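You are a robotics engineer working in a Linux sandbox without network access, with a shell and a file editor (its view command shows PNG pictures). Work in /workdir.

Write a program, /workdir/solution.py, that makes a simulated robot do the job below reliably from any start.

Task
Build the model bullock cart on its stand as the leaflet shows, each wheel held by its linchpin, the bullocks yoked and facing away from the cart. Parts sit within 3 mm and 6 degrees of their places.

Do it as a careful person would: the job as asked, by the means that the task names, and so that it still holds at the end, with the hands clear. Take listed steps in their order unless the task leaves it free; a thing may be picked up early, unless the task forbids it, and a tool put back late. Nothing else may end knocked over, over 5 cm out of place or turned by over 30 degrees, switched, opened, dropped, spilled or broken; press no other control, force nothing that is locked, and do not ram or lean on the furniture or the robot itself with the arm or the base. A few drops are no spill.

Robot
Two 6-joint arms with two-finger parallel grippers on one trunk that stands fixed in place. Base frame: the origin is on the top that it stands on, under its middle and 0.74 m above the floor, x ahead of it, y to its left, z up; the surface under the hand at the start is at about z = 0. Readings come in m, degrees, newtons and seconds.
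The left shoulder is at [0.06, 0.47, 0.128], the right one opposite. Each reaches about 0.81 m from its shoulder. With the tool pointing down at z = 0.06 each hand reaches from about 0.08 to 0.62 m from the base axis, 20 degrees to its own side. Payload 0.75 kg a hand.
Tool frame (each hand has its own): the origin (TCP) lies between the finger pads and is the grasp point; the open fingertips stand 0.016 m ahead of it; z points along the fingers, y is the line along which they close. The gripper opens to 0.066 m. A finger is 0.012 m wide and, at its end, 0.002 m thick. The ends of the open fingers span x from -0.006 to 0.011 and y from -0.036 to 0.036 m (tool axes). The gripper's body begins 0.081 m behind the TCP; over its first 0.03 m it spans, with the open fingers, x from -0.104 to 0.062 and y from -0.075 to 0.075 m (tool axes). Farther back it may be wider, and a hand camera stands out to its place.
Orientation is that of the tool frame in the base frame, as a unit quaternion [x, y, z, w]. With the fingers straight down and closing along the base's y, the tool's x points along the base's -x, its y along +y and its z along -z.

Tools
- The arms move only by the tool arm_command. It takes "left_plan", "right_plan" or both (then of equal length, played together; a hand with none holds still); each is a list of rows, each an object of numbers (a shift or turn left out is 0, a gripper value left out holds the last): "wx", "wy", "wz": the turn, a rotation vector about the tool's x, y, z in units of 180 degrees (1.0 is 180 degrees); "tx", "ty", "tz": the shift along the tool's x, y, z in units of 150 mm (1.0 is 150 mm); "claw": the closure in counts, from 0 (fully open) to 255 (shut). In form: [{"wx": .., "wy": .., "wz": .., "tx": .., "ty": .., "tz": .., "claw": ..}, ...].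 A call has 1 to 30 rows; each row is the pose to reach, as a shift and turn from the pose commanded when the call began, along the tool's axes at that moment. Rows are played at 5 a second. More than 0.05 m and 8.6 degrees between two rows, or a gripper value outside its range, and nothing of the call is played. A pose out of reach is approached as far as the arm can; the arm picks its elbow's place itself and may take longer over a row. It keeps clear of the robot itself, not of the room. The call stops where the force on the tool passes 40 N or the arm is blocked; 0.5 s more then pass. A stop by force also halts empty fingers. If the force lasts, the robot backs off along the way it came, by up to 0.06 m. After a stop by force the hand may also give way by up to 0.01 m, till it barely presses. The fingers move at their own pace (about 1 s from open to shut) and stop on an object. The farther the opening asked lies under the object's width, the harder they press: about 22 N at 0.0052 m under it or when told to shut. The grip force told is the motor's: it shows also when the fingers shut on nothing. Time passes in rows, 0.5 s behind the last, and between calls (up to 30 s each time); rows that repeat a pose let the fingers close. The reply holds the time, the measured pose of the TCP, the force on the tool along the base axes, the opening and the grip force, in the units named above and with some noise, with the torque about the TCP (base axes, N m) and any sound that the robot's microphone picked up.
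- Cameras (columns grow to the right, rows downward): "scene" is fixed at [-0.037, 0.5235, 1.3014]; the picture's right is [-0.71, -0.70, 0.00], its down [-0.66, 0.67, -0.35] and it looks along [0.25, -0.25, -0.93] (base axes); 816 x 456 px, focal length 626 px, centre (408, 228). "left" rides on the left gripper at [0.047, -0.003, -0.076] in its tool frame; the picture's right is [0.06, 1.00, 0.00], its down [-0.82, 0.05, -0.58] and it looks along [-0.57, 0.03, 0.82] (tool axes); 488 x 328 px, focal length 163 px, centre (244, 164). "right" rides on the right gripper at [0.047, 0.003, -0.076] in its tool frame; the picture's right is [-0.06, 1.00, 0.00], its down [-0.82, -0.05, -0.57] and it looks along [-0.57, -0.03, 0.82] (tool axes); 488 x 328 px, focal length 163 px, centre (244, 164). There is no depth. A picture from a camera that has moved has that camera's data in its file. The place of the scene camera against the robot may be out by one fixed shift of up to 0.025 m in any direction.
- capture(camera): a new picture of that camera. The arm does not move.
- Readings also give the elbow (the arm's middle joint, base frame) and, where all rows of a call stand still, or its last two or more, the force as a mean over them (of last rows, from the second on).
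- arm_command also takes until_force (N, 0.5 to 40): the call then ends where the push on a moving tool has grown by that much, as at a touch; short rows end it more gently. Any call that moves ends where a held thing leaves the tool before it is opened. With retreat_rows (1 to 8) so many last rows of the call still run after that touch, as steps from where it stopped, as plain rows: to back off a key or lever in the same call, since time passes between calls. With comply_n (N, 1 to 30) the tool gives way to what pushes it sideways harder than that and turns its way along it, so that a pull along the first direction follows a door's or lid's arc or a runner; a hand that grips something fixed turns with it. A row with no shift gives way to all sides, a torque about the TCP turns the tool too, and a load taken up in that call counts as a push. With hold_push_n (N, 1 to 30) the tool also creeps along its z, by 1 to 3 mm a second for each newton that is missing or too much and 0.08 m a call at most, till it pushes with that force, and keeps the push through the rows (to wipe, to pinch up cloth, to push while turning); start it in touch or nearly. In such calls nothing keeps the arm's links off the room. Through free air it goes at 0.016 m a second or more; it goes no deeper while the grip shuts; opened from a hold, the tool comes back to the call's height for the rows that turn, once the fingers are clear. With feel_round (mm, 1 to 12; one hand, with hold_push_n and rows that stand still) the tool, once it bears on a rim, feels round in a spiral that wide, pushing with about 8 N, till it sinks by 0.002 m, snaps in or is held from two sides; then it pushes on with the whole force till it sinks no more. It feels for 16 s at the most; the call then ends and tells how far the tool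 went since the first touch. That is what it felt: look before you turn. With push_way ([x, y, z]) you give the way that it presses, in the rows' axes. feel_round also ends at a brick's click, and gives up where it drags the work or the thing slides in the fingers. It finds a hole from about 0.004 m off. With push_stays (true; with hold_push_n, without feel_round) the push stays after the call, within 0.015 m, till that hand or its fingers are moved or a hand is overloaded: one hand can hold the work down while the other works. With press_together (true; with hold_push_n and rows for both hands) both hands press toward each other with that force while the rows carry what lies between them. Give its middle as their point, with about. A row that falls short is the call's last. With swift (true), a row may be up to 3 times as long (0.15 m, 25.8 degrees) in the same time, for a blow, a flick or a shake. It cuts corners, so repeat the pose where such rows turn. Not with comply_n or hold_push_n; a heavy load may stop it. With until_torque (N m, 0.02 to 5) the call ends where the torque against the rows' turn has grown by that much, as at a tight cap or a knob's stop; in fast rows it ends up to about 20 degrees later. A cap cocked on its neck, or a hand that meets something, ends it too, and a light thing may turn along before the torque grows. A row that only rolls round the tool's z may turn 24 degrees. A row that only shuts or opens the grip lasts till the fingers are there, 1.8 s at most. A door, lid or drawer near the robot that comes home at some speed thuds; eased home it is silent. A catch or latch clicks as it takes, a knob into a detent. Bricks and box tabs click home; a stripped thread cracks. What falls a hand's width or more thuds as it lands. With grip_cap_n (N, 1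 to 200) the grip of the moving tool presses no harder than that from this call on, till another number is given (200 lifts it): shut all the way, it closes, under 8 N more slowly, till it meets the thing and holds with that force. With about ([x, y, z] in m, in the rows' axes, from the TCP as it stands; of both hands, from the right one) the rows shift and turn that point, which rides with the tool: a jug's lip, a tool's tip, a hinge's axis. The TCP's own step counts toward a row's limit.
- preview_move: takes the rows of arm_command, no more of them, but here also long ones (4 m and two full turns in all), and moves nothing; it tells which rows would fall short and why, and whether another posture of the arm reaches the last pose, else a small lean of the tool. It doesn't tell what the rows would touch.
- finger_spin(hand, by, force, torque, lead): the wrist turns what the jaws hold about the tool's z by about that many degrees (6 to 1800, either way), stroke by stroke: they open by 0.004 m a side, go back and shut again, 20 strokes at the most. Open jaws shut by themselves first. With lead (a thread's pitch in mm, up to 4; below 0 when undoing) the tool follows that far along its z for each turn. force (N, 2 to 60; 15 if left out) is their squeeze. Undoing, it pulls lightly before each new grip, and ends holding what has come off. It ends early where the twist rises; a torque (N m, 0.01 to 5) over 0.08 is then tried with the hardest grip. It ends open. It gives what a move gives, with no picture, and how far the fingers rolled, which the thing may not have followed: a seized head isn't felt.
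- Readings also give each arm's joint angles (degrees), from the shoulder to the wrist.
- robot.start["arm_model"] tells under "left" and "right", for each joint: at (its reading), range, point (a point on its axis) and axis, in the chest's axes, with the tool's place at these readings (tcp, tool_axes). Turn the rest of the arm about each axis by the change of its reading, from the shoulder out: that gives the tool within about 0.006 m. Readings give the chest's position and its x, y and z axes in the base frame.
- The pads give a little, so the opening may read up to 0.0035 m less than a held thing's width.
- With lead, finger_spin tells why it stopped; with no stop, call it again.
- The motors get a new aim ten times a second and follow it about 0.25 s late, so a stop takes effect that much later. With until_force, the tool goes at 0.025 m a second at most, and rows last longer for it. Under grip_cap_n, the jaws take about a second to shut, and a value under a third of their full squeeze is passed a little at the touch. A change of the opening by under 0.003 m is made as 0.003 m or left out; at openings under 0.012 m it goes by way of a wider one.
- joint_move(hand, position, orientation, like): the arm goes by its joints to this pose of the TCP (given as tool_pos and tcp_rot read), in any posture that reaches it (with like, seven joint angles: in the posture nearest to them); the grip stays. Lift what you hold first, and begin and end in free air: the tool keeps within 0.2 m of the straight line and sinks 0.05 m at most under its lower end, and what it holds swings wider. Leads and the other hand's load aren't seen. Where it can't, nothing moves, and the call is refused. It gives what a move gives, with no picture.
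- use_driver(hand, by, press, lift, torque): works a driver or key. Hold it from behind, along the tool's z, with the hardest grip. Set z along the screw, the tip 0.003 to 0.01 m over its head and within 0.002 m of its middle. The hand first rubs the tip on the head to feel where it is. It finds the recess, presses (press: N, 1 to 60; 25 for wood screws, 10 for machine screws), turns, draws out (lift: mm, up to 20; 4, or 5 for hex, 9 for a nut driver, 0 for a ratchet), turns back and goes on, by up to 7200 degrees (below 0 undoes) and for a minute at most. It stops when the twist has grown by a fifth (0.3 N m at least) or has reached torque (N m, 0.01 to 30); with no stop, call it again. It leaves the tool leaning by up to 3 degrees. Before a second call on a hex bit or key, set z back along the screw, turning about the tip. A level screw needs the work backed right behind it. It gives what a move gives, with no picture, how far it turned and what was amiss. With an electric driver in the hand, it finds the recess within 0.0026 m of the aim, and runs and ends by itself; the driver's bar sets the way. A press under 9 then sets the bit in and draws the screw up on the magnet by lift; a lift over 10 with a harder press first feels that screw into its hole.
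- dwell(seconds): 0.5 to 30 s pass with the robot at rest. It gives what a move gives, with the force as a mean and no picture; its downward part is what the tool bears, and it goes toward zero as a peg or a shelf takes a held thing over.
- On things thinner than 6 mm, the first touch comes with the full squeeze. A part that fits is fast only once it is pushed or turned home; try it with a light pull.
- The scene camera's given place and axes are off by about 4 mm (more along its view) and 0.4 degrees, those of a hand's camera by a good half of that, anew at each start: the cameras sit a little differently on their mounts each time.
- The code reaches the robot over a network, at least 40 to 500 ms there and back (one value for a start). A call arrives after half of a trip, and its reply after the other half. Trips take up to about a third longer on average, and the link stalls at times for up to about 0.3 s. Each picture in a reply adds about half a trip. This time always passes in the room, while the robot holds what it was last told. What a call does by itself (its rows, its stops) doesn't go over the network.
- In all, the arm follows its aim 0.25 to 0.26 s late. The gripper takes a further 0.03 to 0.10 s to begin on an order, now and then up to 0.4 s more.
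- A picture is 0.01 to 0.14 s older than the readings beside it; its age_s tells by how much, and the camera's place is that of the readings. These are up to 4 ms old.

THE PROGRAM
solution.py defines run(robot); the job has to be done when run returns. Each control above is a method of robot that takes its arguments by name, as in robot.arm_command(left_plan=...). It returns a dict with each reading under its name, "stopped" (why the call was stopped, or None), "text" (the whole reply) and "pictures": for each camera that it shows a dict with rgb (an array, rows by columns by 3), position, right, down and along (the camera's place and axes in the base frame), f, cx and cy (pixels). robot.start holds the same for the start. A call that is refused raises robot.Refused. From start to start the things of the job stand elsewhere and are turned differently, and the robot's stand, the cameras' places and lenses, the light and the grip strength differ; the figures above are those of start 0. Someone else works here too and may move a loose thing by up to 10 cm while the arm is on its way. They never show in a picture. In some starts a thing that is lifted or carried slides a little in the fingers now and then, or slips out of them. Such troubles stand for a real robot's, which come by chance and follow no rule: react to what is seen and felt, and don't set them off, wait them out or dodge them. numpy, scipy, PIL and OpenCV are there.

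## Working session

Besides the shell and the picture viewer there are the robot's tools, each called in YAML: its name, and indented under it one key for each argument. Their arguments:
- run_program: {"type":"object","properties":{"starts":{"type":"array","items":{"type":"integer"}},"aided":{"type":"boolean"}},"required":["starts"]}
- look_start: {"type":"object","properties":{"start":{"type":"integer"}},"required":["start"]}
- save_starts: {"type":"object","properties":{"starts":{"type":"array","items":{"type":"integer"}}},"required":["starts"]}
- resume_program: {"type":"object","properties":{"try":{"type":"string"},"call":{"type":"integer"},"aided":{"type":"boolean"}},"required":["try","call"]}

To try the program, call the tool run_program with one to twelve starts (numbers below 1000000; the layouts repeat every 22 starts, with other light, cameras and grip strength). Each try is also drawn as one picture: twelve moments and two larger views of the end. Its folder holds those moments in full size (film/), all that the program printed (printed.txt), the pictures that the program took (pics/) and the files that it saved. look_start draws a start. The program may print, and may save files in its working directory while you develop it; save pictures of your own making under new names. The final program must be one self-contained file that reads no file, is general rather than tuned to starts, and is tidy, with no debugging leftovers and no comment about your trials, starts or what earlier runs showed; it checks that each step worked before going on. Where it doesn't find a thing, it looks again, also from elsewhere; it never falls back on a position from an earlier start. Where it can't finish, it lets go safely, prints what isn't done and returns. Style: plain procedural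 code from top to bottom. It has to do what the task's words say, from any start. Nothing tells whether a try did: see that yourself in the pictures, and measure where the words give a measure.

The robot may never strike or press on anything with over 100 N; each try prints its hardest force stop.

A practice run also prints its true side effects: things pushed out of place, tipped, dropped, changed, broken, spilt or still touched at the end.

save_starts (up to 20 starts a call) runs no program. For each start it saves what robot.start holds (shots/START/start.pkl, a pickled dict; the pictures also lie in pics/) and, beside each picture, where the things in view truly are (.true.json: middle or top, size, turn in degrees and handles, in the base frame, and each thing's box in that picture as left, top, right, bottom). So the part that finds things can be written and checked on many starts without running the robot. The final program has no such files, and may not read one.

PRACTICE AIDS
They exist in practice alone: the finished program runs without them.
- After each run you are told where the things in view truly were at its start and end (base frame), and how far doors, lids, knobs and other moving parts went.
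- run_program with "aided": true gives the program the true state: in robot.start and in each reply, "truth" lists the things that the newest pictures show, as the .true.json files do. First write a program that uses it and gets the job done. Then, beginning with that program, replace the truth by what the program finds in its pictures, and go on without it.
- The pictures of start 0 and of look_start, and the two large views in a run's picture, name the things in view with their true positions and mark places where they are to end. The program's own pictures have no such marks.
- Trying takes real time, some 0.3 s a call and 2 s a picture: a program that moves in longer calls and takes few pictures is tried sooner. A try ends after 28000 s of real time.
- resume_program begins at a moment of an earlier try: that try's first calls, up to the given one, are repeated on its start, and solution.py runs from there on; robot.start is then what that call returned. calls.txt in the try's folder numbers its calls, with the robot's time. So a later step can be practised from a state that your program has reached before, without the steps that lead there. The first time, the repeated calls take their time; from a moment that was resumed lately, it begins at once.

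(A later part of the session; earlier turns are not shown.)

```bash
cd /workdir; cat src/p5_motion.py src/p6_looking.py
```

```text
# ---------------------------------------------------------------- room and reach

# The robot's trunk stops each waist at the side where it stands.
LIMITS = {"left": np.array([[-75, -95, -58, -165, 14, -170], [150, 64, 84, 165, 121, 170]]) * DEG,
          "right": np.array([[-150, -95, -58, -165, 14, -170], [75, 64, 84, 165, 121, 170]]) * DEG}
ROOMY = 25 * MM


def strain(arm, tools):
    """A cost for each tool pose that grows near the arm's limits and is infinite beyond them."""
    q = joints_at(arm.side, tools) - arm.offsets
    spare = np.minimum(q - LIMITS[arm.side][0], LIMITS[arm.side][1] - q)
    cost = 0.6 * np.exp(-np.maximum(spare, 0) / (8 * DEG)).sum(-1) + 0.15 * q[..., 3] ** 2
    return np.where((spare < 0).any(-1), np.inf, cost)


def moved(pose, cover):
    return np.c_[apply(pose, cover[:, :3]), cover[:, 3]]


def link_balls(side, q):
    """Balls along the upper arm and the forearm."""
    points = linkage(side, q)[1]
    middles = np.vstack([np.linspace(points[1], points[2], 9)[3:], np.linspace(points[2], points[4], 9)])
    return np.c_[middles, np.full(len(middles), 38 * MM)]


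def load_balls(arm, gap=None):
    """Balls that cover the hand and what it holds, in the tool's frame."""
    hand = hand_balls(arm.gap if gap is None else gap)
    return np.vstack([hand, moved(arm.held.pose, arm.held.cover)]) if arm.held else hand


def obstacles(but=None, arm=None):
    """A search tree over the things that no hand holds, the arms' bases and an arm with its next poses."""
    covers = [moved(place_of(body), body.cover) for body in world.things
              if body.known and body is not but and body.parent not in world.arms]
    covers += [moved(frame(shoulder * (1, 1, 0)), BASE_BALLS) for shoulder in SHOULDER.values()]
    points = [cover[:, :3] for cover in covers]
    if arm:
        links = link_balls(arm.side, arm.joints + arm.offsets)
        shell = surface_points(egg((0, 0, 0), (38, 38, 38)), 15) * MM
        points.append((links[:, None, :3] + shell).reshape(-1, 3))
        points += [apply(tool, load_balls(arm)[:, :3]) for tool in [place_of(arm)] + arm.bound_for]
    return cKDTree(np.vstack(points), balanced_tree=False, compact_nodes=False)


def clearances(tree, poses, cover, floor=0.0):
    """How far, up to ROOMY, each of some balls is from the obstacles and the table at each pose."""
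    points = cover[:, :3] @ poses[..., :3, :3].swapaxes(-1, -2) + poses[..., None, :3, 3]
    apart = tree.query(points, distance_upper_bound=ROOMY + cover[:, 3].max())[0]
    return np.minimum(np.minimum(apart, points[..., 2] - floor) - cover[:, 3], ROOMY)


def room(tree, poses, cover, floor=0.0):
    return clearances(tree, poses, cover, floor).min(-1)


# ---------------------------------------------------------------- moving an arm
# A soft joint droops under its load and trails its command by some slack. It stops at the same
# place again only if it arrives the same way, so fine moves end with a run-up of the joints.

RUN_UP = np.array([1.0, 2.0, 1.6, 1.8, 1.8, 1.8]) * DEG
SHOULDER_ONLY = np.eye(6)[1]
FULL_GAP = 66 * MM


class Setback(Exception):
    """A step that did not work out and may be tried again."""


def softness(arm, q):
    """Each joint's droop and slack in this posture, from the levers of the hand and the elbow."""
    tool, points, directions = linkage(arm.side, q)
    levers = (np.cross(apply(tool, -0.12 * Z) - points, -Z) * directions).sum(1)
    elbow = np.cross(points[2] - points[1], -Z) @ directions[1]
    droop = levers * (0, 1.97, 1.46, 5.3, 2.4, 0) + 1.04 * elbow * SHOULDER_ONLY
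    slack = abs(levers) * (0, 1.72, 0.2, 1.2, 0.4, 0) + (0.125, 0.01, 0.34, 0.134, 0.19, 0.18)
    return droop * DEG, slack * DEG


def take_readings(reply):
    for arm in world.arms:
        axes = Rotation.from_quat(reply[arm.side + "_tcp_rot"]).as_matrix()
        joints = joints_at(arm.side, frame(reply[arm.side + "_tool_pos"], axes))
        if abs(joints - arm.joints).max() > 0:
            set_joints(arm, joints)
        arm.gap = max(reply[arm.side + "_finger_gap"], 0)
        arm.form = hand_shape(arm.gap)


def plan_for(arm, path, gap):
    """The argument that takes an arm through some commanded joint angles."""
    back = inv(tool_at(arm.side, arm.command))
    claw = {} if gap is None else {"claw": int(np.clip(round(255 * (1 - gap / FULL_GAP)), 0, 255))}
    twists = [to_twist(back @ tool_at(arm.side, q)) / np.repeat([0.15, np.pi], 3) for q in path]
    return {arm.side + "_plan": [dict(zip(("tx", "ty", "tz", "wx", "wy", "wz"), t.tolist()), **claw) for t in twists]}


def play(arm, corners, gap=None):
    """Commands a row, or more for a long step, for each set of joint angles. Tells whether all were played."""
    path = [q for a, b in zip([arm.command, *corners], corners) for q in steps_between(arm, a, b, 0.04, 7.7 * DEG)]
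    for first in range(0, len(path), 30):
        piece = path[first:first + 30]
        reply = world.robot.arm_command(**plan_for(arm, piece, gap))
        take_readings(reply)
        arm.command = piece[-1]
        if reply["stopped"] or "out of reach" in reply["text"]:
            arm.command = command_for(arm, arm.joints)
            return False
    return True


def renew_command(arm):
    """Commands the arm anew, in absolute terms, to about where it is."""
    arm.command = command_for(arm, arm.joints)
    tool = tool_at(arm.side, arm.command)
    take_readings(world.robot.joint_move(hand=arm.side, position=tool[:3, 3].tolist(),
                                         orientation=Rotation.from_matrix(tool[:3, :3]).as_quat().tolist()))


def readings_for(arm, tool):
    """The joint readings at which the tool truly has this pose."""
    return joints_at(arm.side, tool @ inv(arm.pose)) - arm.offsets


def command_for(arm, readings, ways=0):
    """The command at which the joints stop at these readings when they arrive in these directions."""
    droop, slack = softness(arm, np.reshape(readings, (-1, 6))[-1])
    return readings - droop - arm.lag.mean(0) + ways * (slack + (arm.lag[1] - arm.lag[0]) / 2)


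def allowed(arm, tool, gap):
    """Asks the robot whether it would let the hand have this pose."""
    path = [command_for(arm, readings_for(arm, tool))]
    return "no clear posture" not in world.robot.preview_move(**plan_for(arm, path, gap))["text"]


def set_gap(arm, gap):
    """Works the fingers, with the arm no longer pushing in any direction."""
    play(arm, [command_for(arm, arm.joints)] * 4, gap)


def tools_along(arm, path):
    return np.array([tool_at(arm.side, q + arm.offsets) for q in path])


def steps_between(arm, start, end, length, angle):
    """Joint angles from start (left out) to end, in tool steps of about this length and angle at most."""
    tools = tools_along(arm, np.linspace(start, end, 9))
    steps = np.array([to_twist(inv(a) @ b) for a, b in zip(tools, tools[1:])])
    count = 8 * max(norm(steps[:, :3], axis=1).max() / length, norm(steps[:, 3:], axis=1).max() / angle)
    return list(np.linspace(start, end, int(count) + 2)[1:])


def route_is_clear(arm, tree, corners):
    """Whether a path keeps clear; near its ends it may be as tight as they are."""
    if np.isinf(strain(arm, tools_along(arm, corners[1:]))).any():
        return False
    path = corners[:1] + [q for a, b in zip(corners, corners[1:]) for q in steps_between(arm, a, b, 0.015, 5 * DEG)]
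    tools = tools_along(arm, path)
    clear = room(tree, tools, load_balls(arm))
    from_ends = norm(tools[:, None, :3, 3] - tools[[0, -1], :3, 3], axis=2)
    if (clear < np.minimum((clear[[0, -1]] - 3 * MM + 0.15 * from_ends).min(1), 18 * MM)).any():
        return False
    return room(tree, frame(), np.vstack([link_balls(arm.side, q + arm.offsets) for q in path[1::3]])) > 0


def travel(arm, tool):
    """Goes to a pose round the obstacles, to within the joints' slack."""
    tree, chance = obstacles(arm=arm.other), world.chance
    here, goal = place_of(arm), readings_for(arm, tool)
    for attempt in range(60):
        corners = [arm.joints]
        for end in (here, tool)[:2 * (attempt > 0)]:
            aside = chance.normal(size=3) * 0.03 * (attempt > 8) - end[:3, 2] * 0.04 * (attempt % 2 == 0)
            corners.append(readings_for(arm, frame(aside + Z * 0.018 * (attempt % 9 + 1)) @ end))
        if attempt > 20:
            corners.insert(2, readings_for(arm, arm.home) + chance.normal(size=6) * 0.15)
        corners = corners[:1] + list(np.clip(corners[1:] + [goal], *(LIMITS[arm.side] + [[1e-4], [-1e-4]])))
        if route_is_clear(arm, tree, corners[:-1] + [goal]):
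            break
    else:
        raise Setback("no clear way for the %s arm" % arm.side)
    arm.lag = arm.lag * np.exp(-abs(goal - arm.joints).max() / (25 * DEG))
    path = [arm.command]
    for corner in corners[1:]:
        path += steps_between(arm, path[-1], command_for(arm, corner), 0.03 if arm.held else 0.04, 7.5 * DEG)
        path.append(path[-1])
    if not play(arm, path[1:]):
        raise Setback("the %s arm was stopped on its way" % arm.side)


def park(arm):
    if norm(place_of(arm)[:3, 3] - arm.home[:3, 3]) > 0.03:
        travel(arm, arm.home)


def line_between(arm, start, end, step=5 * MM):
    """Joint readings along a straight line of tool poses. Joints that would hardly turn are kept still."""
    twist = to_twist(inv(start) @ end)
    parts = np.linspace(0, 1, int(max(norm(twist[:3]) / step, norm(twist[3:]) / (3 * DEG))) + 2)
    line = np.array([readings_for(arm, start @ from_twist(twist * part)) for part in parts])
    return np.where(np.ptp(line, axis=0) < 0.12 * DEG, line[-1], line)


def follow(arm, line):
    """Moves along a line of readings, taking up the slack of each joint just before it is to turn."""
    ways = np.sign(np.diff(line, axis=0))
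    commands = list(command_for(arm, line, np.vstack([ways, ways[-1]])))
    return play(arm, commands + commands[-1:])


def shift(arm, way):
    """Moves the hand straight by a short way in the base frame."""
    here = place_of(arm)
    return follow(arm, line_between(arm, here, frame(way) @ here))


def dip(arm, tool):
    """The turn of the shoulder alone that lowers the tool by a millimetre."""
    return SHOULDER_ONLY * MM / norm((tool[:3, 3] - SHOULDER[arm.side])[:2])


def off_line(arm, line, points, along, joints=None):
    """How far some points of the hand are from the end of a line, with a weight for the way along it."""
    joints = arm.joints if joints is None else joints
    here, before, end = (apply(tool_at(arm.side, q), points) for q in (joints, line[-2], line[-1]))
    way = unit(end - before)
    return norm(here - end - (1 - along) * way * ((here - end) * way).sum(1, keepdims=True), axis=1).max()


def settle(arm, line, points, along, tolerance, rounds=8):
    """Runs up along a line of readings, and again, until some points of the hand end within the tolerance."""
    still, slack = np.ptp(line, axis=0) == 0, softness(arm, line[-1])[1]
    ways = np.where(still, 1, np.sign(line[-1] - line[-2]))
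    for attempt in range(rounds):
        shares = [off_line(arm, line, points, along, line[-1] + error) for error in np.diag(arm.joints - line[-1])]
        again = ~still | (np.array(shares) > 0.4 * tolerance)
        aims = command_for(arm, line, ways)
        aims[2:] -= 0.7 * slack * still
        path = steps_between(arm, arm.command, aims[0] - ways * 2 * slack, 0.015, 6 * DEG)
        path += [aims[0] - ways * RUN_UP * part for part in (1, 1, 0.5)] + list(aims) + [aims[-1]]
        if not play(arm, np.where(again, path, arm.command)):
            raise Setback("the %s arm was stopped near its goal" % arm.side)
        error = np.clip(arm.joints - line[-1], -1.5 * DEG, 1.5 * DEG) * again
        arm.lag = arm.lag + error / (1 + 0.7 * attempt) * np.where([ways > 0, ways < 0], 1, 0.7)
        note("settle", attempt, off_line(arm, line, points, along) / MM, (arm.joints - line[-1]) / DEG, ways * again)
        if off_line(arm, line, points, along) < tolerance * (1 + 0.12 * attempt):
            break


# ---------------------------------------------------------------- looking

MOUNTS = {"left": from_twist([0.04705, -0.0027, -0.0752, -0.48996, -0.46076, 1.45931]),
          "right": from_twist([0.04705, 0.0028, -0.0766, -0.46829, -0.49793, 1.57509])}
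CLEAR_RAY = unit(np.array([-0.2, 0, 1]))


def upright(x, y, z, heading=0):
    """A tool pose with the fingers down."""
    return frame((x, y, z)) @ turn(Z, heading * DEG) @ turn(Y, np.pi)


def set_up(robot):
    world.robot, world.chance, world.doubt = robot, np.random.default_rng(1), np.zeros((0, 0))
    world.bodies, world.things, world.arms = [], [], []
    for side, s in zip(SHOULDER, SIDES):
        arm = new_body(side, None, frame(), WOBBLE)
        arm.side, arm.held, arm.bound_for, arm.home = side, None, [], upright(0.27, 0.42 * s, 0.2)
        arm.joints, arm.offsets, arm.lag = np.zeros(6), np.zeros(6), np.zeros((2, 6))
        arm.offset_slot = new_states(np.diag((np.array([1.5, 1, 1, 4, 1.2, 1.5]) * DEG) ** 2))
        arm.camera = new_body(side + " camera", None, MOUNTS[side], spread(2, 0.3), arm)
        world.arms.append(arm)
    take_readings(robot.start)
    for arm, other in zip(world.arms, world.arms[::-1]):
        arm.other = other
        renew_command(arm)
        arm.lens = as_picture(arm, robot.start["pictures"][arm.side])


def new_thing(name, form):
    body = new_body(name, form, frame(), spread(1, 1))
    body.known, body.cover = False, skin(form)
    world.things.append(body)
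    return body


def put(body, pose, doubt):
    """Forgets where a thing was and takes it to be at this pose, with a doubt given in the base's axes."""
    world.doubt[body.slot], world.doubt[:, body.slot] = 0, 0
    body.pose, body.parent, body.known = pose, None, True
    loosen(body, own_doubt(body, doubt, frame(middle_of(body))))


def as_picture(arm, shot):
    rgb = shot["rgb"].astype(np.float32)
    return Record(arm=arm, rgb=rgb, light=(rgb / 255) ** 2.2, paints={}, f=shot["f"],
                  centre=np.array([shot["cx"], shot["cy"]]) - 0.5)


def take_picture(arm):
    return as_picture(arm, world.robot.capture(camera=arm.side)["pictures"][arm.side])


SLID, JOGGED, SLIPPED = spread((2.5, 2.5, 0), (0, 0, 1.2)), spread(1.5, 3), spread((1.5, 0.5, 1.5), (2, 5, 2))


def likely_shift(body):
    """The doubt of a body that was disturbed."""
    if body.parent in world.arms:
        return own_doubt(body, SLIPPED, place_of(body.parent) @ frame((TIP - 5 * Z) * MM))
    return own_doubt(body, SLID if body in world.landmarks and not body.parent else JOGGED, frame(middle_of(body)))


def disturb(body, size=1.0):
    loosen(body, likely_shift(body) * size**2)


def see(picture, body, widenings=(0, 1, 3.5)):
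    """Fits a body, farther afield as long as the fit is poor, and takes the best in if the picture bears it out."""
    best, best_merit = None, 0
    for step, wider in enumerate(widenings):
        fit = fit_body(picture, body, likely_shift(body) * wider**2)
        if fit and fit.count >= 15 and fit.surprise < 60:
            merit = fit.support + 0.3 * fit.colour - 0.06 * step
            if merit > best_merit:
                best, best_merit = fit, merit
        if not fit or best and best.support > (0.8, 0.68, 0)[step]:
            break
    good = bool(best) and best.support > 0.55
    log_fit(picture, body, best or fit, good)
    if good:
        loosen(body, best.extra)
        take_fit(picture, body, best)
    return good


def look(arm, *bodies):
    """Takes a picture and fits the landmarks and then the bodies. Tells whether those were all seen."""
    picture = take_picture(arm)
    for body in world.landmarks:
        if body.known and body not in bodies:
            see(picture, body, (0, 1, 3.5) if body is world.stand else (0, 1))
    return all([see(picture, body) for body in bodies])


def middle_of(body):
    return apply(place_of(body), body.form.middle)


def views_of(arm, point, distances, steepest=0, flattest=75):
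    """Tool poses, the easiest first, from which the camera looks past the fingers at a point."""
    chance, count = world.chance, 2500
    angles = np.c_[chance.uniform(0, 360, count), 180 - chance.uniform(steepest, flattest, count),
                   chance.uniform(0, 360, count)]
    tools = np.tile(frame(), (count, 1, 1))
    tools[:, :3, :3] = Rotation.from_euler("ZYZ", angles, degrees=True).as_matrix()
    seen_at = arm.camera.pose[:3, 3] + CLEAR_RAY * chance.uniform(*distances, (count, 1))
    tools[:, :3, 3] = point - (tools[:, :3, :3] @ seen_at[..., None])[..., 0]
    costs = strain(arm, tools) + 0.25 * abs(joints_at(arm.side, tools) - arm.joints).max(1)
    order = np.argsort(costs)[:min(150, np.isfinite(costs).sum())]
    order = order[room(obstacles(arm=arm.other), tools[order], load_balls(arm), 0.02) > 16 * MM]
    return tools[order], costs[order]


def view_gain(arm, tool, body, ahead):
    """How much a picture from this pose would tell of a body, once that and its holder have moved ahead."""
    view = inv(tool @ arm.camera.pose)
    blockers = [(arm.form, inv(arm.camera.pose))]
    blockers += [(other.form, view @ (ahead if other is arm.other and other.held is body else frame()) @ place_of(other))
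                 for other in world.things + [arm.other] if other.known and other is not body]
    slope = outline(arm.lens, body.form, view @ ahead @ place_of(body), blockers, 3).slope
    doubt = world.doubt[body.slot, body.slot] + 0.05 * likely_shift(body)
    return np.linalg.slogdet(np.eye(6) + 4 * doubt @ slope.T @ slope)[1]


def good_views(arm, body, ahead=frame()):
    """The tool poses from which an empty hand's camera would learn most about a body."""
    point = apply(ahead, middle_of(body))
    for distances in ((0.12, 0.2), (0.2, 0.3)):
        tools, costs = (column[:40] for column in views_of(arm, point, distances, 15, 85))
        gains = np.array([view_gain(arm, tool, body, ahead) for tool in tools])
        useful = np.flatnonzero(gains > 3)
        if len(useful):
            note("views", arm.side, body.name, len(useful), gains.max(), distances)
            return tools[useful[np.argsort(2 * costs[useful] - gains[useful])[:3]]]
    return []


def travel_to_any(arm, tools):
    for tool in tools:
        try:
            travel(arm, tool)
            return True
        except Setback:
            pass
    return False


def free_arms(point):
    """The arms that hold nothing, the nearest to a point first."""
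    return sorted((arm for arm in world.arms if not arm.held), key=lambda arm: norm(point - SHOULDER[arm.side]))


def inspect(body):
    """Looks at a body from a good place. Tells whether it was seen."""
    for arm in free_arms(middle_of(body)):
        if not arm.other.held:
            park(arm.other)
        if travel_to_any(arm, good_views(arm, body)) and look(arm, body):
            return True
    return False


def vagueness(body, base):
    """The standard deviation, in its worst direction, of a body's middle against a base."""
    slope = adjoint(frame(-body.form.middle))[:3] @ relative(base, body)[1]
    return np.linalg.eigvalsh(slope @ world.doubt @ slope.T)[-1] ** 0.5
```

```bash
cd /workdir; cat src/p7_planning.py src/p8_actions.py
```

```text
# ---------------------------------------------------------------- the parts and how they may be held


def grips(point, closing, toward, width, leans, depth, cost=0.0, spare=14):
    """Ways to pinch a point, so far behind the fingertips, with the tool leaning about the closing line."""
    found = []
    for lean, s in itertools.product(leans, SIDES):
        ahead = apply(turn(closing, lean * DEG), toward)
        axes = np.c_[np.cross(s * closing, ahead), s * closing, ahead]
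        tool = frame(np.array(point) * MM, axes) @ frame((depth * Z - TIP) * MM)
        found.append(Record(tool=tool, width=width * MM, spare=spare * MM, cost=cost))
    return found


def opening(grip):
    return min(grip.width + grip.spare, FULL_GAP)


ROUND = [turn(Z, angle * DEG) for angle in range(0, 360, 15)]
HALF_TURN = [frame(), turn(Z, np.pi)]
LEANS = range(-60, 61, 15)

# twins: turns after which a part looks the same. feet: points that enter its seat first.
# depth: how far they go in, in mm.
KINDS = {
    "wheel": Record(
        twins=ROUND + [turn(Y, np.pi) @ spin for spin in ROUND], feet=[(0, 0, 0)], depth=35.5, tolerance=0.7,
        grips=grips((0, 36.5, 0), Z, -Y, 5.2, [0], 23.5, 0, 17)),
    "pin": Record(
        twins=ROUND, feet=[(0, 0, 0)], depth=12.5, tolerance=0.3,
        grips=grips((0, 0, 29), Y, -Z, 11.5, [0, 15, 30], 5, 0, 10) + grips((0, 0, 29), Y, -Z, 11.5, [45, 55], 2.5, 0.5, 9)
        + grips((0, 0, 30), Y, -Z, 11.5, [70, 90], 3, 0.3, 8) + grips((0, 0, 14), Y, -Z, 5.5, [90, 110], 3.5, 0.5, 8)
        + [grip for x in (-2.5, 0, 2.5) for grip in grips((x, 0, 18.5), Z, Y, 37, [0], 3, 1.0, 10)]),
    "bullock": Record(
        twins=[frame()], feet=[(-30, 0, 0), (30, 0, 0)], depth=8, tolerance=0.27,
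        grips=grips((-8, 0, 52), Y, -Z, 25.5, LEANS, 6) + grips((10, 0, 52), Y, -Z, 23, [0, 15, 30, 45], 5, 0.7)
        + grips((-18, 0, 52), Y, -Z, 23, [0, -15, -30, -45, -60], 5, 0.7)
        + [grip for s in SIDES for grip in grips((-8, 0, 52), unit(Y + 0.25 * s * Z), unit(0.25 * s * Y - Z), 26,
                                                 range(-30, 31, 15), 8, 0.8)]),
    "bed": Record(
        twins=[frame()], feet=[(x, 0, 0) for x in PEGS_X], depth=11.5, tolerance=0.45,
        grips=grips((-14, 0, 7), Y, -Z, 56, LEANS, 5)),
    "rail": Record(
        twins=HALF_TURN, feet=[(-42, 0, 0), (42, 0, 0)], depth=8, tolerance=0.27,
        grips=grips((0, 0, 40), Y, -Z, 5, LEANS, 8) + grips((28, 0, 40), Y, -Z, 5, LEANS, 8, 0.5)),
    "doll": Record(
        twins=ROUND, feet=[(0, 0, 0)], depth=8, tolerance=0.5,
        grips=grips((0, 0, 21), Y, -Z, 14, [0, 15, 30, 45, 60], 4)),
    "yoke": Record(
        twins=HALF_TURN + [frame(10 * MM * Z) @ turn(axis, np.pi) for axis in (X, Y)], feet=[(0, 0, 0)], depth=14, tolerance=0.45,
        grips=grips((0, 0, 6), X, -Z, 13, [0, 15, 30, 45], 4) + grips((0, 25, 6), X, -Z, 13, LEANS, 4, 0.5)),
}


def new_part(name, kind, form, base, place, way=Z):
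    """A part with its seat on a base; way is the direction in which it would come off."""
    part = new_thing(name, form)
    part.kind, part.base, part.way, part.done, part.tries = KINDS[kind], base, way, False, 0
    part.seat = frame(np.array(place) * MM) @ turn(X, np.pi / 2 if kind == "wheel" else 0)
    part.twins, part.depth, part.passes = np.array(part.kind.twins), part.kind.depth * MM, None
    part.blind = np.array([blindness(part, grip) for grip in part.kind.grips])
    return part


def blindness(part, grip):
    """A cost for a grip with which the hand's own camera cannot tell where the part's feet are."""
    arm = world.arms[0]
    view = inv(grip.tool @ arm.camera.pose)
    slope = outline(arm.lens, part.form, view, [(hand_shape(grip.width), inv(arm.camera.pose))], 3).slope
    carry = adjoint(grip.tool @ frame(TIP * MM))
    doubt = inv(inv(carry @ SLIPPED @ carry.T) + slope.T @ slope / (1 + len(slope) / 50))
    feet = [adjoint(frame(-np.array(foot) * MM))[:2] for foot in part.kind.feet]
    return 0.6 * np.log1p(max(np.trace(foot @ doubt @ foot.T) for foot in feet) ** 0.5 / (part.kind.tolerance * MM))


def list_things():
    """The things of the job; the parts come in the leaflet's order."""
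    stand = new_thing("stand", STAND)
    world.landmarks = [stand, new_thing("left board", BOARD), new_thing("right board", BOARD)]
    new_thing("leaflet", LEAFLET)
    sides = (("left", 1), ("right", -1))
    parts = [new_part(side + " wheel", "wheel", WHEEL, stand, (AXLE_X, 44.3 * s, AXLE_Z), s * Y) for side, s in sides]
    parts += [new_part(side + " linchpin", "pin", PIN, stand, (AXLE_X, PIN_Y * s, 50.5)) for side, s in sides]
    parts += [new_part(coat + " bullock", "bullock", bullock(coat), stand, (72, y, 8))
              for coat, y in (("white", -32), ("black", 32))]
    bed = new_part("bed", "bed", BED, stand, (0, 0, 68))
    parts += [bed] + [new_part(side + " rail", "rail", RAIL, bed, (-75, 22 * s, 4)) for side, s in sides]
    parts += [new_part("doll", "doll", DOLL, bed, (-14, 0, 4)), new_part("yoke", "yoke", YOKE, bed, (97.2, 0, 12))]
    world.stand, world.parts = stand, parts


def misfit(part):
    """How far a part is out of its seat along its way and across it, and by what angle it is turned."""
    pose, seats = relative(part.base, part)[0], part.seat @ part.twins
    seat = seats[(seats[:, :3, :3] * pose[:3, :3]).sum((1, 2)).argmax()]
    off = apply(pose, part.form.middle) - apply(seat, part.form.middle)
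    turned = to_twist(inv(seat) @ pose)[3:]
    out = off @ part.way
    return out, norm(off - out * part.way), norm(turned[:2] if len(part.twins) >= len(ROUND) else turned)


def is_seated(part):
    out, across, angle = misfit(part)
    return abs(out) < 2.2 * MM and across < 2.2 * MM and angle < 5 * DEG


# ---------------------------------------------------------------- planning

STAND_OFF, LET_GO, PASS_COST = 16 * MM, 7 * MM, 2.5

def crowding(clear, least):
    """A cost for balls that are close to something; infinite if one is closer than least."""
    cost = np.log1p(np.exp(-np.maximum(clear, 0) / (1.5 * MM)).sum(-1) / 4)
    return np.where(clear.min(-1) < least, np.inf, cost)


def reach_costs(arm, tree, poses, grip, gap, way):
    """For each pose of a part, what it costs to have the hand there and to leave along a way."""
    tools = poses @ grip.tool
    lean = 1 + tools[:, 2, 2]
    costs = np.maximum(strain(arm, tools), strain(arm, frame(way) @ tools)) + lean + grip.cost
    best = np.argsort(costs)[:min(16, np.isfinite(costs).sum())]
    costs[np.setdiff1d(np.arange(len(costs)), best)] = np.inf
    for part in (0, 0.2, 0.5, 1):
        best = best[np.isfinite(costs[best])]
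        clear = clearances(tree, frame(way * part) @ tools[best], hand_balls(gap))
        costs[best] += crowding(clear, 0.5 * MM if part == 0 else 1.2 * MM) * (1 if part == 0 else 0.4)
    return costs


def seat_costs(arm, part, grip, tree):
    base = place_of(part.base)
    way = base[:3, :3] @ part.way * (part.depth + STAND_OFF)
    return reach_costs(arm, tree, base @ part.seat @ part.twins, grip, grip.width + LET_GO, way)


def pass_costs(part, give):
    """For each grip and twin, what it costs to take the part from a hand that has the grip give."""
    tree = cKDTree(hand_balls(give.width + LET_GO)[:, :3])
    costs = np.full((len(part.kind.grips), len(part.twins)), np.inf)
    for row, take in zip(costs, part.kind.grips):
        tools = inv(give.tool) @ part.twins @ take.tool
        apart = tools[:, 2, 2] < np.cos(55 * DEG)
        if apart.any():
            clear = clearances(tree, tools[apart], hand_balls(opening(take))[::2], -9)
            clear[:, -len(PALM_BALLS) // 2:] -= 12 * MM
            row[apart] = PASS_COST + take.cost + crowding(clear, 2.5 * MM) + 0.3 * abs(tools[apart, 2, 2] + 0.2)
    return costs


def costs_to_finish(part, passes):
    """For each arm and grip, the cost of seating the part after at most so many hand-overs."""
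    tree, grips = obstacles(part), part.kind.grips
    costs = {arm: part.blind + [seat_costs(arm, part, grip, tree).min() for grip in grips] for arm in world.arms}
    if passes and part.passes is None:
        part.passes = np.array([pass_costs(part, give).min(1) for give in grips])
    for _ in range(passes):
        costs = {arm: np.minimum(costs[arm], (part.passes + costs[arm.other]).min(1)) for arm in world.arms}
    return costs


def vary(costs, part):
    """After failures, the choice is left more and more to chance."""
    return costs + world.chance.uniform(0, min(0.5 * part.tries, 2), np.shape(costs))


def plan_pick(part, way):
    """The arm and the grip with which to take a part that lies still."""
    tree, poses = obstacles(), place_of(part) @ part.twins
    picks = np.array([[reach_costs(arm, tree, poses, grip, opening(grip), way) for grip in part.kind.grips]
                      for arm in world.arms])
    for passes in (0, 2):
        finish = costs_to_finish(part, passes)
        costs = vary(picks + np.array([finish[arm] for arm in world.arms])[..., None], part)
        if costs.min() < PASS_COST + 1.5:
            break
    for best in np.argsort(costs, axis=None)[:min(40, np.isfinite(costs).sum())]:
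        a, g, t = np.unravel_index(best, costs.shape)
        arm, grip = world.arms[a], twin_grip(part, g, t)
        inward = (SHOULDER[arm.side] - middle_of(part)) * (1, 1, 0)
        tool = frame(3 * MM * unit(inward)) @ place_of(part) @ grip.tool
        if norm(inward) > 0.21 or allowed(arm, tool, opening(grip)):
            note("plan", part.name, arm.side, g, t, picks[a, g, t], costs[a, g, t], costs.min(), passes)
            return arm, grip
    raise Setback("no way to take the " + part.name)


def twin_grip(part, g, t):
    grip = part.kind.grips[g]
    return Record(tool=part.twins[t] @ grip.tool, width=grip.width, spare=grip.spare)


def plan_held(arm, part):
    """Either the twin as which to seat a held part, or else the grip with which the other hand is to take it."""
    grip = Record(tool=inv(part.pose), width=part.width, spare=LET_GO, cost=0)
    seats = vary(seat_costs(arm, part, grip, obstacles()), part)
    if seats.min() > PASS_COST + 1:
        passes = vary(pass_costs(part, grip) + costs_to_finish(part, 2)[arm.other][:, None], part)
        note("held", seats.min(), passes.min(), np.unravel_index(passes.argmin(), passes.shape))
        if passes.min() < seats.min():
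            return None, twin_grip(part, *np.unravel_index(passes.argmin(), passes.shape))
    if np.isinf(seats.min()):
        raise Setback("no way to seat the " + part.name)
    note("seat", arm.side, seats.min())
    return part.twins[seats.argmin()], None


def meeting_places(giver, part, grip):
    """Poses of a held part, the best first, at which the other hand can take it with a grip."""
    count = 20000
    poses = np.tile(frame(), (count, 1, 1))
    poses[:, :3, :3] = Rotation.random(count, random_state=world.chance).as_matrix()
    poses[:, :3, 3] = world.chance.uniform((0.24, -0.08, 0.15), (0.38, 0.08, 0.24), (count, 3))
    gives, takes = poses @ inv(part.pose), poses @ grip.tool
    facing = (takes[:, 1, 2] - gives[:, 1, 2]) * np.sign(SHOULDER[giver.side][1])
    costs = strain(giver, gives) + strain(giver.other, takes) - facing + 0.5 * (gives[:, 2, 2] + takes[:, 2, 2])
    costs += 0.1 * abs(joints_at(giver.side, gives) - giver.joints).max(1)
    best, tree = np.argsort(costs)[:min(40, np.isfinite(costs).sum())], obstacles()
    clear = np.minimum(room(tree, gives[best], load_balls(giver), 0.05),
                       room(tree, takes[best], hand_balls(opening(grip)), 0.05))
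    return poses[best[clear > 20 * MM]]


# ---------------------------------------------------------------- taking, passing and seating a part

FINGERTIPS = np.array([TIP]) * MM


def has_hold(arm, width):
    return max(width - 5 * MM, 1 * MM) < arm.gap < width + 3 * MM


def watch(arm, size, watcher=None):
    """Measures how the part lies in the hand, with the hand's own camera and perhaps the other's."""
    if arm.gap < 0.8 * MM:
        raise Setback("the %s is no longer held" % arm.held.name)
    disturb(arm.held, size)
    before = arm.held.pose
    seen = any([look(camera, arm.held) for camera in (watcher, arm) if camera])
    slid = to_twist(frame(-TIP * MM) @ arm.held.pose @ inv(before) @ frame(TIP * MM)) * U6
    if norm(slid[:3]) > 2 or norm(slid[3:]) > 5: say("SLID", arm.held.name, slid, -place_of(arm)[2, :3])
    return seen


def close_on(arm, part, grip, way):
    """Brings the open hand in along a way to a grip on the part, and shuts it."""
    def tool(out):
        return frame(way * out) @ place_of(part) @ grip.tool

    set_gap(arm, opening(grip))
    travel(arm, tool(1.3))
    if not look(arm, part):
        raise Setback("the %s is not where it was" % part.name)
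    settle(arm, line_between(arm, tool(1.3), tool(0.8)), FINGERTIPS, 0.6, 1.5 * MM, 3)
    look(arm, part)
    for attempt in range(3):
        line = line_between(arm, tool(0.9), tool(0))
        if off_line(arm, line, FINGERTIPS, 0.8) < 1.1 * MM:
            break
        settle(arm, line, FINGERTIPS, 0.8, 0.7 * MM, 5)
        look(arm, part)
    note("at grip", to_twist(inv(tool(0)) @ place_of(arm)) * U6)
    set_gap(arm, 0)
    note("gap", arm.gap / MM, grip.width / MM)
    if not has_hold(arm, grip.width):
        set_gap(arm, opening(grip))
        shift(arm, way)
        raise Setback("the fingers missed the " + part.name)
    attach(part, arm)
    arm.held, part.width = part, grip.width


def let_go(arm, way):
    """Opens the fingers a little and draws them off along a way; upward, at first by the shoulder alone."""
    set_gap(arm, arm.gap + LET_GO + 1 * MM)
    arm.held = None
    if unit(way)[2] > 0.99:
        follow(arm, arm.joints - np.outer((0, 5, 10, 14), dip(arm, place_of(arm))))
    shift(arm, way)


def pick(part):
    way = Z * 28 * MM
    inspect(part)
    arm, grip = plan_pick(part, way)
    park(arm.other)
    close_on(arm, part, grip, way)
    shift(arm, way)
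    watch(arm, 1)
    note("lifted", to_twist(inv(grip.tool) @ inv(part.pose)) * U6, arm.gap / MM)


def hand_over(giver, part, grip):
    taker = giver.other
    places = meeting_places(giver, part, grip)
    if not len(places):
        raise Setback("no place to pass the " + part.name)
    park(taker)
    travel(giver, places[0] @ inv(part.pose))
    watch(giver, 0.5)
    close_on(taker, part, grip, -(places[0] @ grip.tool)[:3, 2] * 25 * MM)
    let_go(giver, -place_of(giver)[:3, 2] * 35 * MM)
    watch(taker, 1, giver)
    note("passed", to_twist(inv(grip.tool) @ inv(part.pose)) * U6, taker.gap / MM)


def way_in(arm, part, tool_for):
    """Lines of readings: one that ends just before the seat, and one on from there into it."""
    reach = max(part.depth - 13 * MM, -1.5 * MM)
    if abs(part.way[2]) < 0.5:
        before = tool_for(part.depth + 3 * MM)
        return (line_between(arm, tool_for(part.depth + STAND_OFF), before, 3 * MM),
                line_between(arm, before, tool_for(reach), 2.5 * MM))
    # Going down by the shoulder alone leaves the other joints where they have settled.
    tool = tool_for(part.depth - 0.7 * MM)
    rim, down = readings_for(arm, tool), dip(arm, tool)
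    inside = line_between(arm, tool_for(part.depth - 4.5 * MM), tool_for(reach), 2.5 * MM)
    return rim - np.outer((15, 15, 12, 8.5, 5), down), np.vstack([rim + np.outer((-4, -2, 0, 2, 3), down), inside])


def seat(arm, part, twin):
    nudge = np.zeros(3)

    def tool_for(out):
        return place_of(part.base) @ frame(part.way * out + nudge) @ part.seat @ twin @ inv(part.pose)

    def views_at_seat():
        arm.bound_for = [tool_for(part.depth * k) for k in (0, 0.5, 1)]
        return good_views(arm.other, part, tool_for(part.depth) @ inv(place_of(arm)))

    park(arm.other)
    travel(arm, tool_for(part.depth + STAND_OFF))
    watch(arm, 0.7)
    watcher = arm.other if travel_to_any(arm.other, views_at_seat()) else None
    arm.bound_for = []
    if not watcher:
        travel(arm, frame(SHOULDER[arm.other.side] * Y * 0.18 + 0.06 * Z) @ place_of(arm))
        inspect(part)
        inspect(part)
        park(arm.other)
        travel(arm, tool_for(part.depth + STAND_OFF))
    checkpoint("standoff")
    tolerance = part.kind.tolerance * MM
    for attempt in range(6):
        for aiming in range(5):
            watch(arm, 0.1, watcher)
            before, inside = way_in(arm, part, tool_for)
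            feet = apply(part.pose, np.array(part.kind.feet) * MM)
            note("aim", off_line(arm, before, feet, 0.1) / MM, np.array(misfit(part)) * U6[1:4])
            if aiming and off_line(arm, before, feet, 0.1) < tolerance * (1 + 0.25 * aiming):
                break
            settle(arm, before, feet, 0.1, tolerance if aiming else 2 * tolerance)
        follow(arm, inside)
        for push in range(3):
            disturb(world.stand, 0.4)
            watch(arm, 0.8, watcher)
            out, across, angle = misfit(part)
            note("entered", out / MM, across / MM, angle / DEG, "hand", to_twist(inv(tool_for(0)) @ place_of(arm)) * U6)
            if out < 1.2 * MM or out > part.depth - 2.5 * MM:
                break
            follow(arm, line_between(arm, place_of(arm), tool_for(-MM * (push + part.way[2])), 2.5 * MM))
        if out < 3 * MM or part.way[1] and out < 19 * MM:
            break
        shift(arm, place_of(part.base)[:3, :3] @ part.way * (part.depth + 8 * MM - out))
        disturb(world.stand, 0.4)
        disturb(part, 0.5)
        nudge = np.cross(part.way, world.chance.normal(size=3)) * 0.15 * MM * attempt
    else:
        raise Setback("the %s does not go in" % part.name)
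    attach(part, part.base)
    let_go(arm, Z * 20 * MM)
    disturb(world.stand, 0.4)
    disturb(part, 0.6)
    for camera in filter(None, (arm, watcher)):
        look(camera, part)
    note("released", np.array(misfit(part)) * U6[1:4], vagueness(part, part.base) / MM)
    for _ in range(2):
        if not is_seated(part) or vagueness(part, part.base) > 0.5 * MM:
            inspect(part)
            note("inspected", np.array(misfit(part)) * U6[1:4], vagueness(part, part.base) / MM)
    part.done = is_seated(part)


def build_in(part):
    while not part.done and part.tries < 1:
        holder = part.parent if part.parent in world.arms else None
        try:
            if not holder:
                pick(part)
            else:
                twin, grip = plan_held(holder, part)
                if grip:
                    hand_over(holder, part, grip)
                else:
                    seat(holder, part, twin)
                    part.tries += 1
        except Setback as setback:
            say(setback)
            part.tries += 1
        checkpoint(part.name)
```

```bash
cd /workdir; cat dev/harness.py dev/lib.py w/v.py w/rp.py; ls runs | tail -20; ls w
```

```text
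"""development only: logging, truth"""
from lib import *
import lib,os
LOG=[]; T0=time.time(); NPIC=[0]; TRUTH={}
np.set_printoptions(precision=2,suppress=True,linewidth=200)
OUT=open('notes.txt','w') if os.getcwd().startswith('/workdir/runs') else sys.stdout
def note(*a):
    OUT.write(f'[{Rob.calls}] '+' '.join(f'{x:.2f}' if isinstance(x,float) else str(x) for x in a)+'\n'); OUT.flush()
def say(*a): note(*a); print(f'[{Rob.calls}]',*[f'{x:.2f}' if isinstance(x,float) else x for x in a])
class Rob:
    calls=0
    def __init__(s,robot): s.r=robot; s.start=robot.start; s.Refused=robot.Refused; s.keep(robot.start)
    def keep(s,r):
        if r.get('truth'):
            s.truth=r['truth']
            for t in r['truth']: TRUTH.setdefault(t['name'],[]).append(t)
    def __getattr__(s,n):
        if n.startswith('__'): raise AttributeError(n)
        def f(**kw):
            r=getattr(s.r,n)(**kw); Rob.calls+=1; s.keep(r)
            if n!='capture': s.last=r
            if r.get('stopped') or 'out of reach' in r.get('text',''): note('!!',n,r.get('stopped'),' '.join(l for l in r['text'].split('\n') if not l.startswith(('left_','right_','chest')))[:400])
            return r
        return f
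def state():
    return dict(doubt=world.doubt.copy(),bodies={b.name:dict(pose=b.pose.copy(),parent=b.parent and b.parent.name,known=b.known,**({k:np.copy(getattr(b,k)) for k in('joints','offsets','lag','command','gap')} if b.side else {}),
        held=b.held.name if b.side and b.held else None,extra={k:v for k,v in vars(b).items() if k in('done','width','tries')}) for b in world.bodies})
def restore(S):
    world.doubt=S['doubt'].copy(); N={b.name:b for b in world.bodies}
    for n,d in S['bodies'].items():
        b=N[n]; b.pose=d['pose'].copy(); b.parent=N.get(d['parent']); b.known=d['known']; vars(b).update(d.get('extra',{}))
        if b.side:
            for k in('joints','offsets','lag','command'): setattr(b,k,d[k].copy())
            b.gap=float(d['gap']); b.form=hand_shape(b.gap); b.held=N.get(d['held'])
def checkpoint(tag=''):
    pickle.dump(state(),open(f'cp{Rob.calls}.pkl','wb')); note('CHECKPOINT',Rob.calls,tag)
_take=lib.take_picture
def take_picture(arm):
    p=_take(arm); p.n=len(LOG)
    LOG.append(dict(call=Rob.calls,side=arm.side,rgb=p.rgb.astype(np.uint8),f=p.f,centre=p.centre,state=state(),fits=[],truth=getattr(world.robot,'truth',None)))
    return p
def log_fit(p,body,fit,good):
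    if not hasattr(p,'n'): return
    if fit:
        LOG[p.n]['fits'].append(Record(name=body.name,uv=fit.edges.uv.astype(np.float32),good=fit.edges.good,ok=good,text=f'{body.name} n{fit.count} s{fit.support:.2f} c{fit.colour:.2f} x{getattr(fit,"surprise",0):.0f}'+(' WIDE' if np.any(getattr(fit,'extra',0)) else ''),pose=fit.pose))
        if body not in world.landmarks or (not good and fit.count>60) or (good and np.any(fit.extra)): note(f' pic{p.n}',p.arm.side[0],LOG[p.n]['fits'][-1].text,'' if good else 'REJECT')
    elif body not in world.landmarks: note(f' pic{p.n}',p.arm.side[0],body.name,'not in view')
def save(): pickle.dump(LOG,open('log.pkl','wb'))
lib.note=note; lib.log_fit=log_fit; lib.take_picture=take_picture
def Rz(d): return turn(Z,d*DEG)
def truth_pose(t):
    n=t['name']; c=np.array(t['centre']); y=t.get('yaw',0); up=t.get('tilt',0)<45; f=t.get('foot_top_z',[0])[0]
    at=lambda R,mid:frame(c-R[:3,:3]@np.array(mid)*MM)@R
    if n=='cart stand': return frame(c*[1,1,0])@Rz(y-90)
    if 'board' in n: return frame(c*[1,1,0])@Rz(y+90)
    if n=='cart leaflet': return frame((c[0]-.0965,c[1],0))@Rz(y+90)
    if n=='cart wheel': return at(Rz(y)@turn(X,np.pi/2) if not up else Rz(y),(0,0,0))
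    if n=='brass linchpin': return at(Rz(y) if up else Rz(y)@turn(X,np.pi/2),(0,0,18.5))
    if 'doll' in n: return at(Rz(y),(0,0,20.7))
    if 'bullock' in n: return at(Rz(y-90),(10,0,42.7))
    if n=='cart bed': return at(Rz(y-90),(-9.5,0,13))
    if 'rail' in n: return at(Rz(y+90),(0,0,21.5))
    if 'yoke' in n: return at(Rz(y+90),(0,0,5))
lib.say=say; lib.checkpoint=checkpoint
NAMES={'cart stand':['stand'],'cart wheel board':['left board'],'cart body board':['right board'],'cart leaflet':['leaflet'],'cart wheel':['left wheel','right wheel'],'brass linchpin':['left linchpin','right linchpin'],'white toy bullock':['white bullock'],'black toy bullock':['black bullock'],'cart bed':['bed'],'cart side rail':['left rail','right rail'],'green peg doll':['doll'],'cart yoke':['yoke']}
def init_truth():
    B={b.name:b for b in world.things}
    for n,T in TRUTH.items():
        for t in sorted(T,key=lambda t:t['centre'][1]):
            free=[B[k] for k in NAMES.get(n,[]) if not B[k].known]
            if free and not any(B[k].known and norm(middle_of(B[k])-t['centre'])<.015 for k in NAMES[n]):
                b=free[0]; put(b,truth_pose(t),spread((2,2,.3),(.05,.05,1)) if b in world.landmarks else spread(1.5,1.5))
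def calib():
    init_truth()
    for a,pts in zip(world.arms,([(.33,.2,.02),(.35,.42,.02),(.22,.55,.02),(.2,.36,.02),(.35,.1,.02)],[(.35,-.04,.02),(.35,.12,.02),(.3,-.1,.02)])):
        see(take_picture(a),a,(0,)); park(a.other)
        for p in pts:
            V,c=views_of(a,np.array(p),(.22,.3),10,45); travel(a,V[min(5,len(V)-1)]); look(a); init_truth()
        set_gap(a,.02); see(take_picture(a),a,(0,)); set_gap(a,.066)
        note(a.side,a.offsets/DEG,to_twist(inv(MOUNTS[a.side])@a.camera.pose)*U6)
    say('unknown',[b.name for b in world.things if not b.known])
import glob,pickle,sys,time
for _f in sorted(glob.glob('/workdir/src/p*.py')): exec(compile(open(_f).read(),_f,'exec'))
np.set_printoptions(precision=2,suppress=True,linewidth=200)
U6=np.array([1e3,1e3,1e3,57.3,57.3,57.3])
def mkpic(p):
    R=Rotation.from_matrix(np.array([p['right'],p['down'],p['along']],float).T).as_matrix()
    return Record(rgb=p['rgb'].astype(np.float32),light=(p['rgb'].astype(np.float32)/255)**2.2,f=p['f'],centre=np.array([p['cx']-.5,p['cy']-.5]),paints={},given=frame(p['position'],R))
def draw(pic,EE,s=2,crop=None,text='',r=None):
    im=cv2.resize(pic.rgb[...,::-1].astype(np.uint8),None,fx=s,fy=s,interpolation=cv2.INTER_CUBIC)
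    for E in EE:
        for i,p in enumerate(E.uv):
            ok=E.good[i] if hasattr(E,'good') else None
            cv2.circle(im,tuple(int(round(x)) for x in((p+.5)*s-.5)*16),int(16*(r or 0.5+s/8)),(255,255,0) if ok is None else (0,255,0) if ok else (255,0,255),-1,cv2.LINE_AA,4)
    if crop is not None:
        c=[int(max(0,v)*s) for v in crop]; im=im[c[1]:c[3],c[0]:c[2]].copy()
    if im.size==0: im=np.zeros((20,20,3),np.uint8)
    cv2.putText(im,text,(3,14),0,.5,(0,0,0),3); cv2.putText(im,text,(3,14),0,.5,(255,255,255),1)
    return im
def tile(ims,cols,out='/workdir/w/a.png'):
    ims=list(ims); H=max(i.shape[0] for i in ims); W=max(i.shape[1] for i in ims)
    ims=[cv2.copyMakeBorder(i,0,H-i.shape[0],0,W-i.shape[1],0) for i in ims]
    while len(ims)%cols: ims.append(ims[0]*0)
    cv2.imwrite(out,np.vstack([np.hstack(ims[i:i+cols]) for i in range(0,len(ims),cols)]))
def zoom(pic,EE,size=380,text='',pad=8,centre=None):
    uv=np.vstack([E.uv for E in (centre or EE)]); c=(uv.min(0)+uv.max(0))/2; h=np.ptp(uv,axis=0).max()/2+pad; s=size/2/h
    M=np.array([[s,0,size/2-s*c[0]],[0,s,size/2-s*c[1]]]); im=cv2.warpAffine(pic.rgb[...,::-1].astype(np.uint8),M,(size,size),flags=cv2.INTER_CUBIC)
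    for E in EE:
        for i,p in enumerate(E.uv):
            ok=E.good[i] if hasattr(E,'good') else None
            cv2.circle(im,tuple(int(round(x)) for x in(M@[*p,1])*16),16,(255,255,0) if ok is None else (0,255,0) if ok else (255,0,255),-1,cv2.LINE_AA,4)
    cv2.putText(im,text,(3,14),0,.5,(0,0,0),3); cv2.putText(im,text,(3,14),0,.5,(255,255,255),1)
    return im
# v.py run idx,idx,a-b [size] [cols] [name to zoom on|-] 
import sys; sys.path.insert(0,'/workdir/dev')
from lib import *
run=sorted(glob.glob(f'/workdir/runs/{sys.argv[1]}*'))[-1]; L=pickle.load(open(run+'/log.pkl','rb'))
I=[]
for s in sys.argv[2].split(','):
    I+=list(range(int(s.split('-')[0]),int(s.split('-')[1])+1)) if '-' in s else [int(s)]
size=float(sys.argv[3]) if len(sys.argv)>3 else 1; cols=int(sys.argv[4]) if len(sys.argv)>4 else 3; name=sys.argv[5] if len(sys.argv)>5 else '-'; bare=len(sys.argv)>6
ims=[]
for i in I:
    if i>=len(L): continue
    e=L[i]; p=Record(rgb=e['rgb']); F=e['fits']
    if name=='-': ims.append(draw(p,[] if bare else F,size,text=f"{i} {e['side'][0]} "+' '.join(f.name[:6]+('' if f.ok else '!') for f in F)))
    else:
        C=[f for f in F if name in f.name]
        if C: ims.append(zoom(p,[] if bare else F,int(size),f"{i} {e['side'][0]} "+C[-1].text,pad=22,centre=C[-1:]))
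tile(ims,cols)
import sys; sys.path.insert(0,'/workdir/dev')
from harness import *
import harness
def boot():
    lib.renew_command=lambda a:None
    set_up(Record(start=pickle.load(open('/workdir/shots/0/start.pkl','rb')))); list_things()
    return {b.name:b for b in world.bodies}
def load(run): return pickle.load(open(sorted(glob.glob(f'/workdir/runs/{run}*'))[-1]+'/log.pkl','rb'))
def pic_at(L,i,B,state=True):
    e=L[i]
    if state: restore(e['state'])
    p=as_picture(B[e['side']],dict(rgb=e['rgb'],f=e['f'],cx=e['centre'][0]+.5,cy=e['centre'][1]+.5)); p.n=len(LOG); LOG.append(dict(fits=[])); return p
if __name__=='__main__':
    B=boot(); L=load(sys.argv[1]); b=B[sys.argv[3]]; ims=[]
    for i in map(int,sys.argv[2].split(',')):
        p=pic_at(L,i,B); p0=b.pose.copy(); t=time.time(); ok=see(p,b); C=frame((TIP-5*Z)*MM)
        print(i,ok,to_twist(inv(C)@b.pose@inv(p0)@C)*U6,'%.1fs'%(time.time()-t)); ims.append(zoom(p,LOG[-1]['fits'][-1:],330,pad=22))
    tile(ims,5)
005_start0
005_start12
006_start0
007_start0
007_start5
008_start0
009_start0
010_start0
011_start0
012_start0
013_start0
014_start0
015_start0
015_start1
016_start0
016_start1
017_start0
018_start0
018_start1
018_start2
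M0.pkl
M1.pkl
a.png
a1.png
a2.png
a3.png
a_left.png
a_right.png
b.png
ba8.pkl
ba8b.pkl
ba8c.pkl
base.pkl
cal8.pkl
grid.py
kb.py
kb_018_start0.pkl
kb_018_start1.pkl
kb_018_start2.pkl
kin0.pkl
kin12.pkl
l.py
mask.png
mont.py
par.pkl
q1.py
q2.py
q3.py
q4.py
q5.py
q6.py
q7.py
rp.py
s0_left.png
s0_right.png
s0_scene.png
tab.py
tri.py
v.py
```

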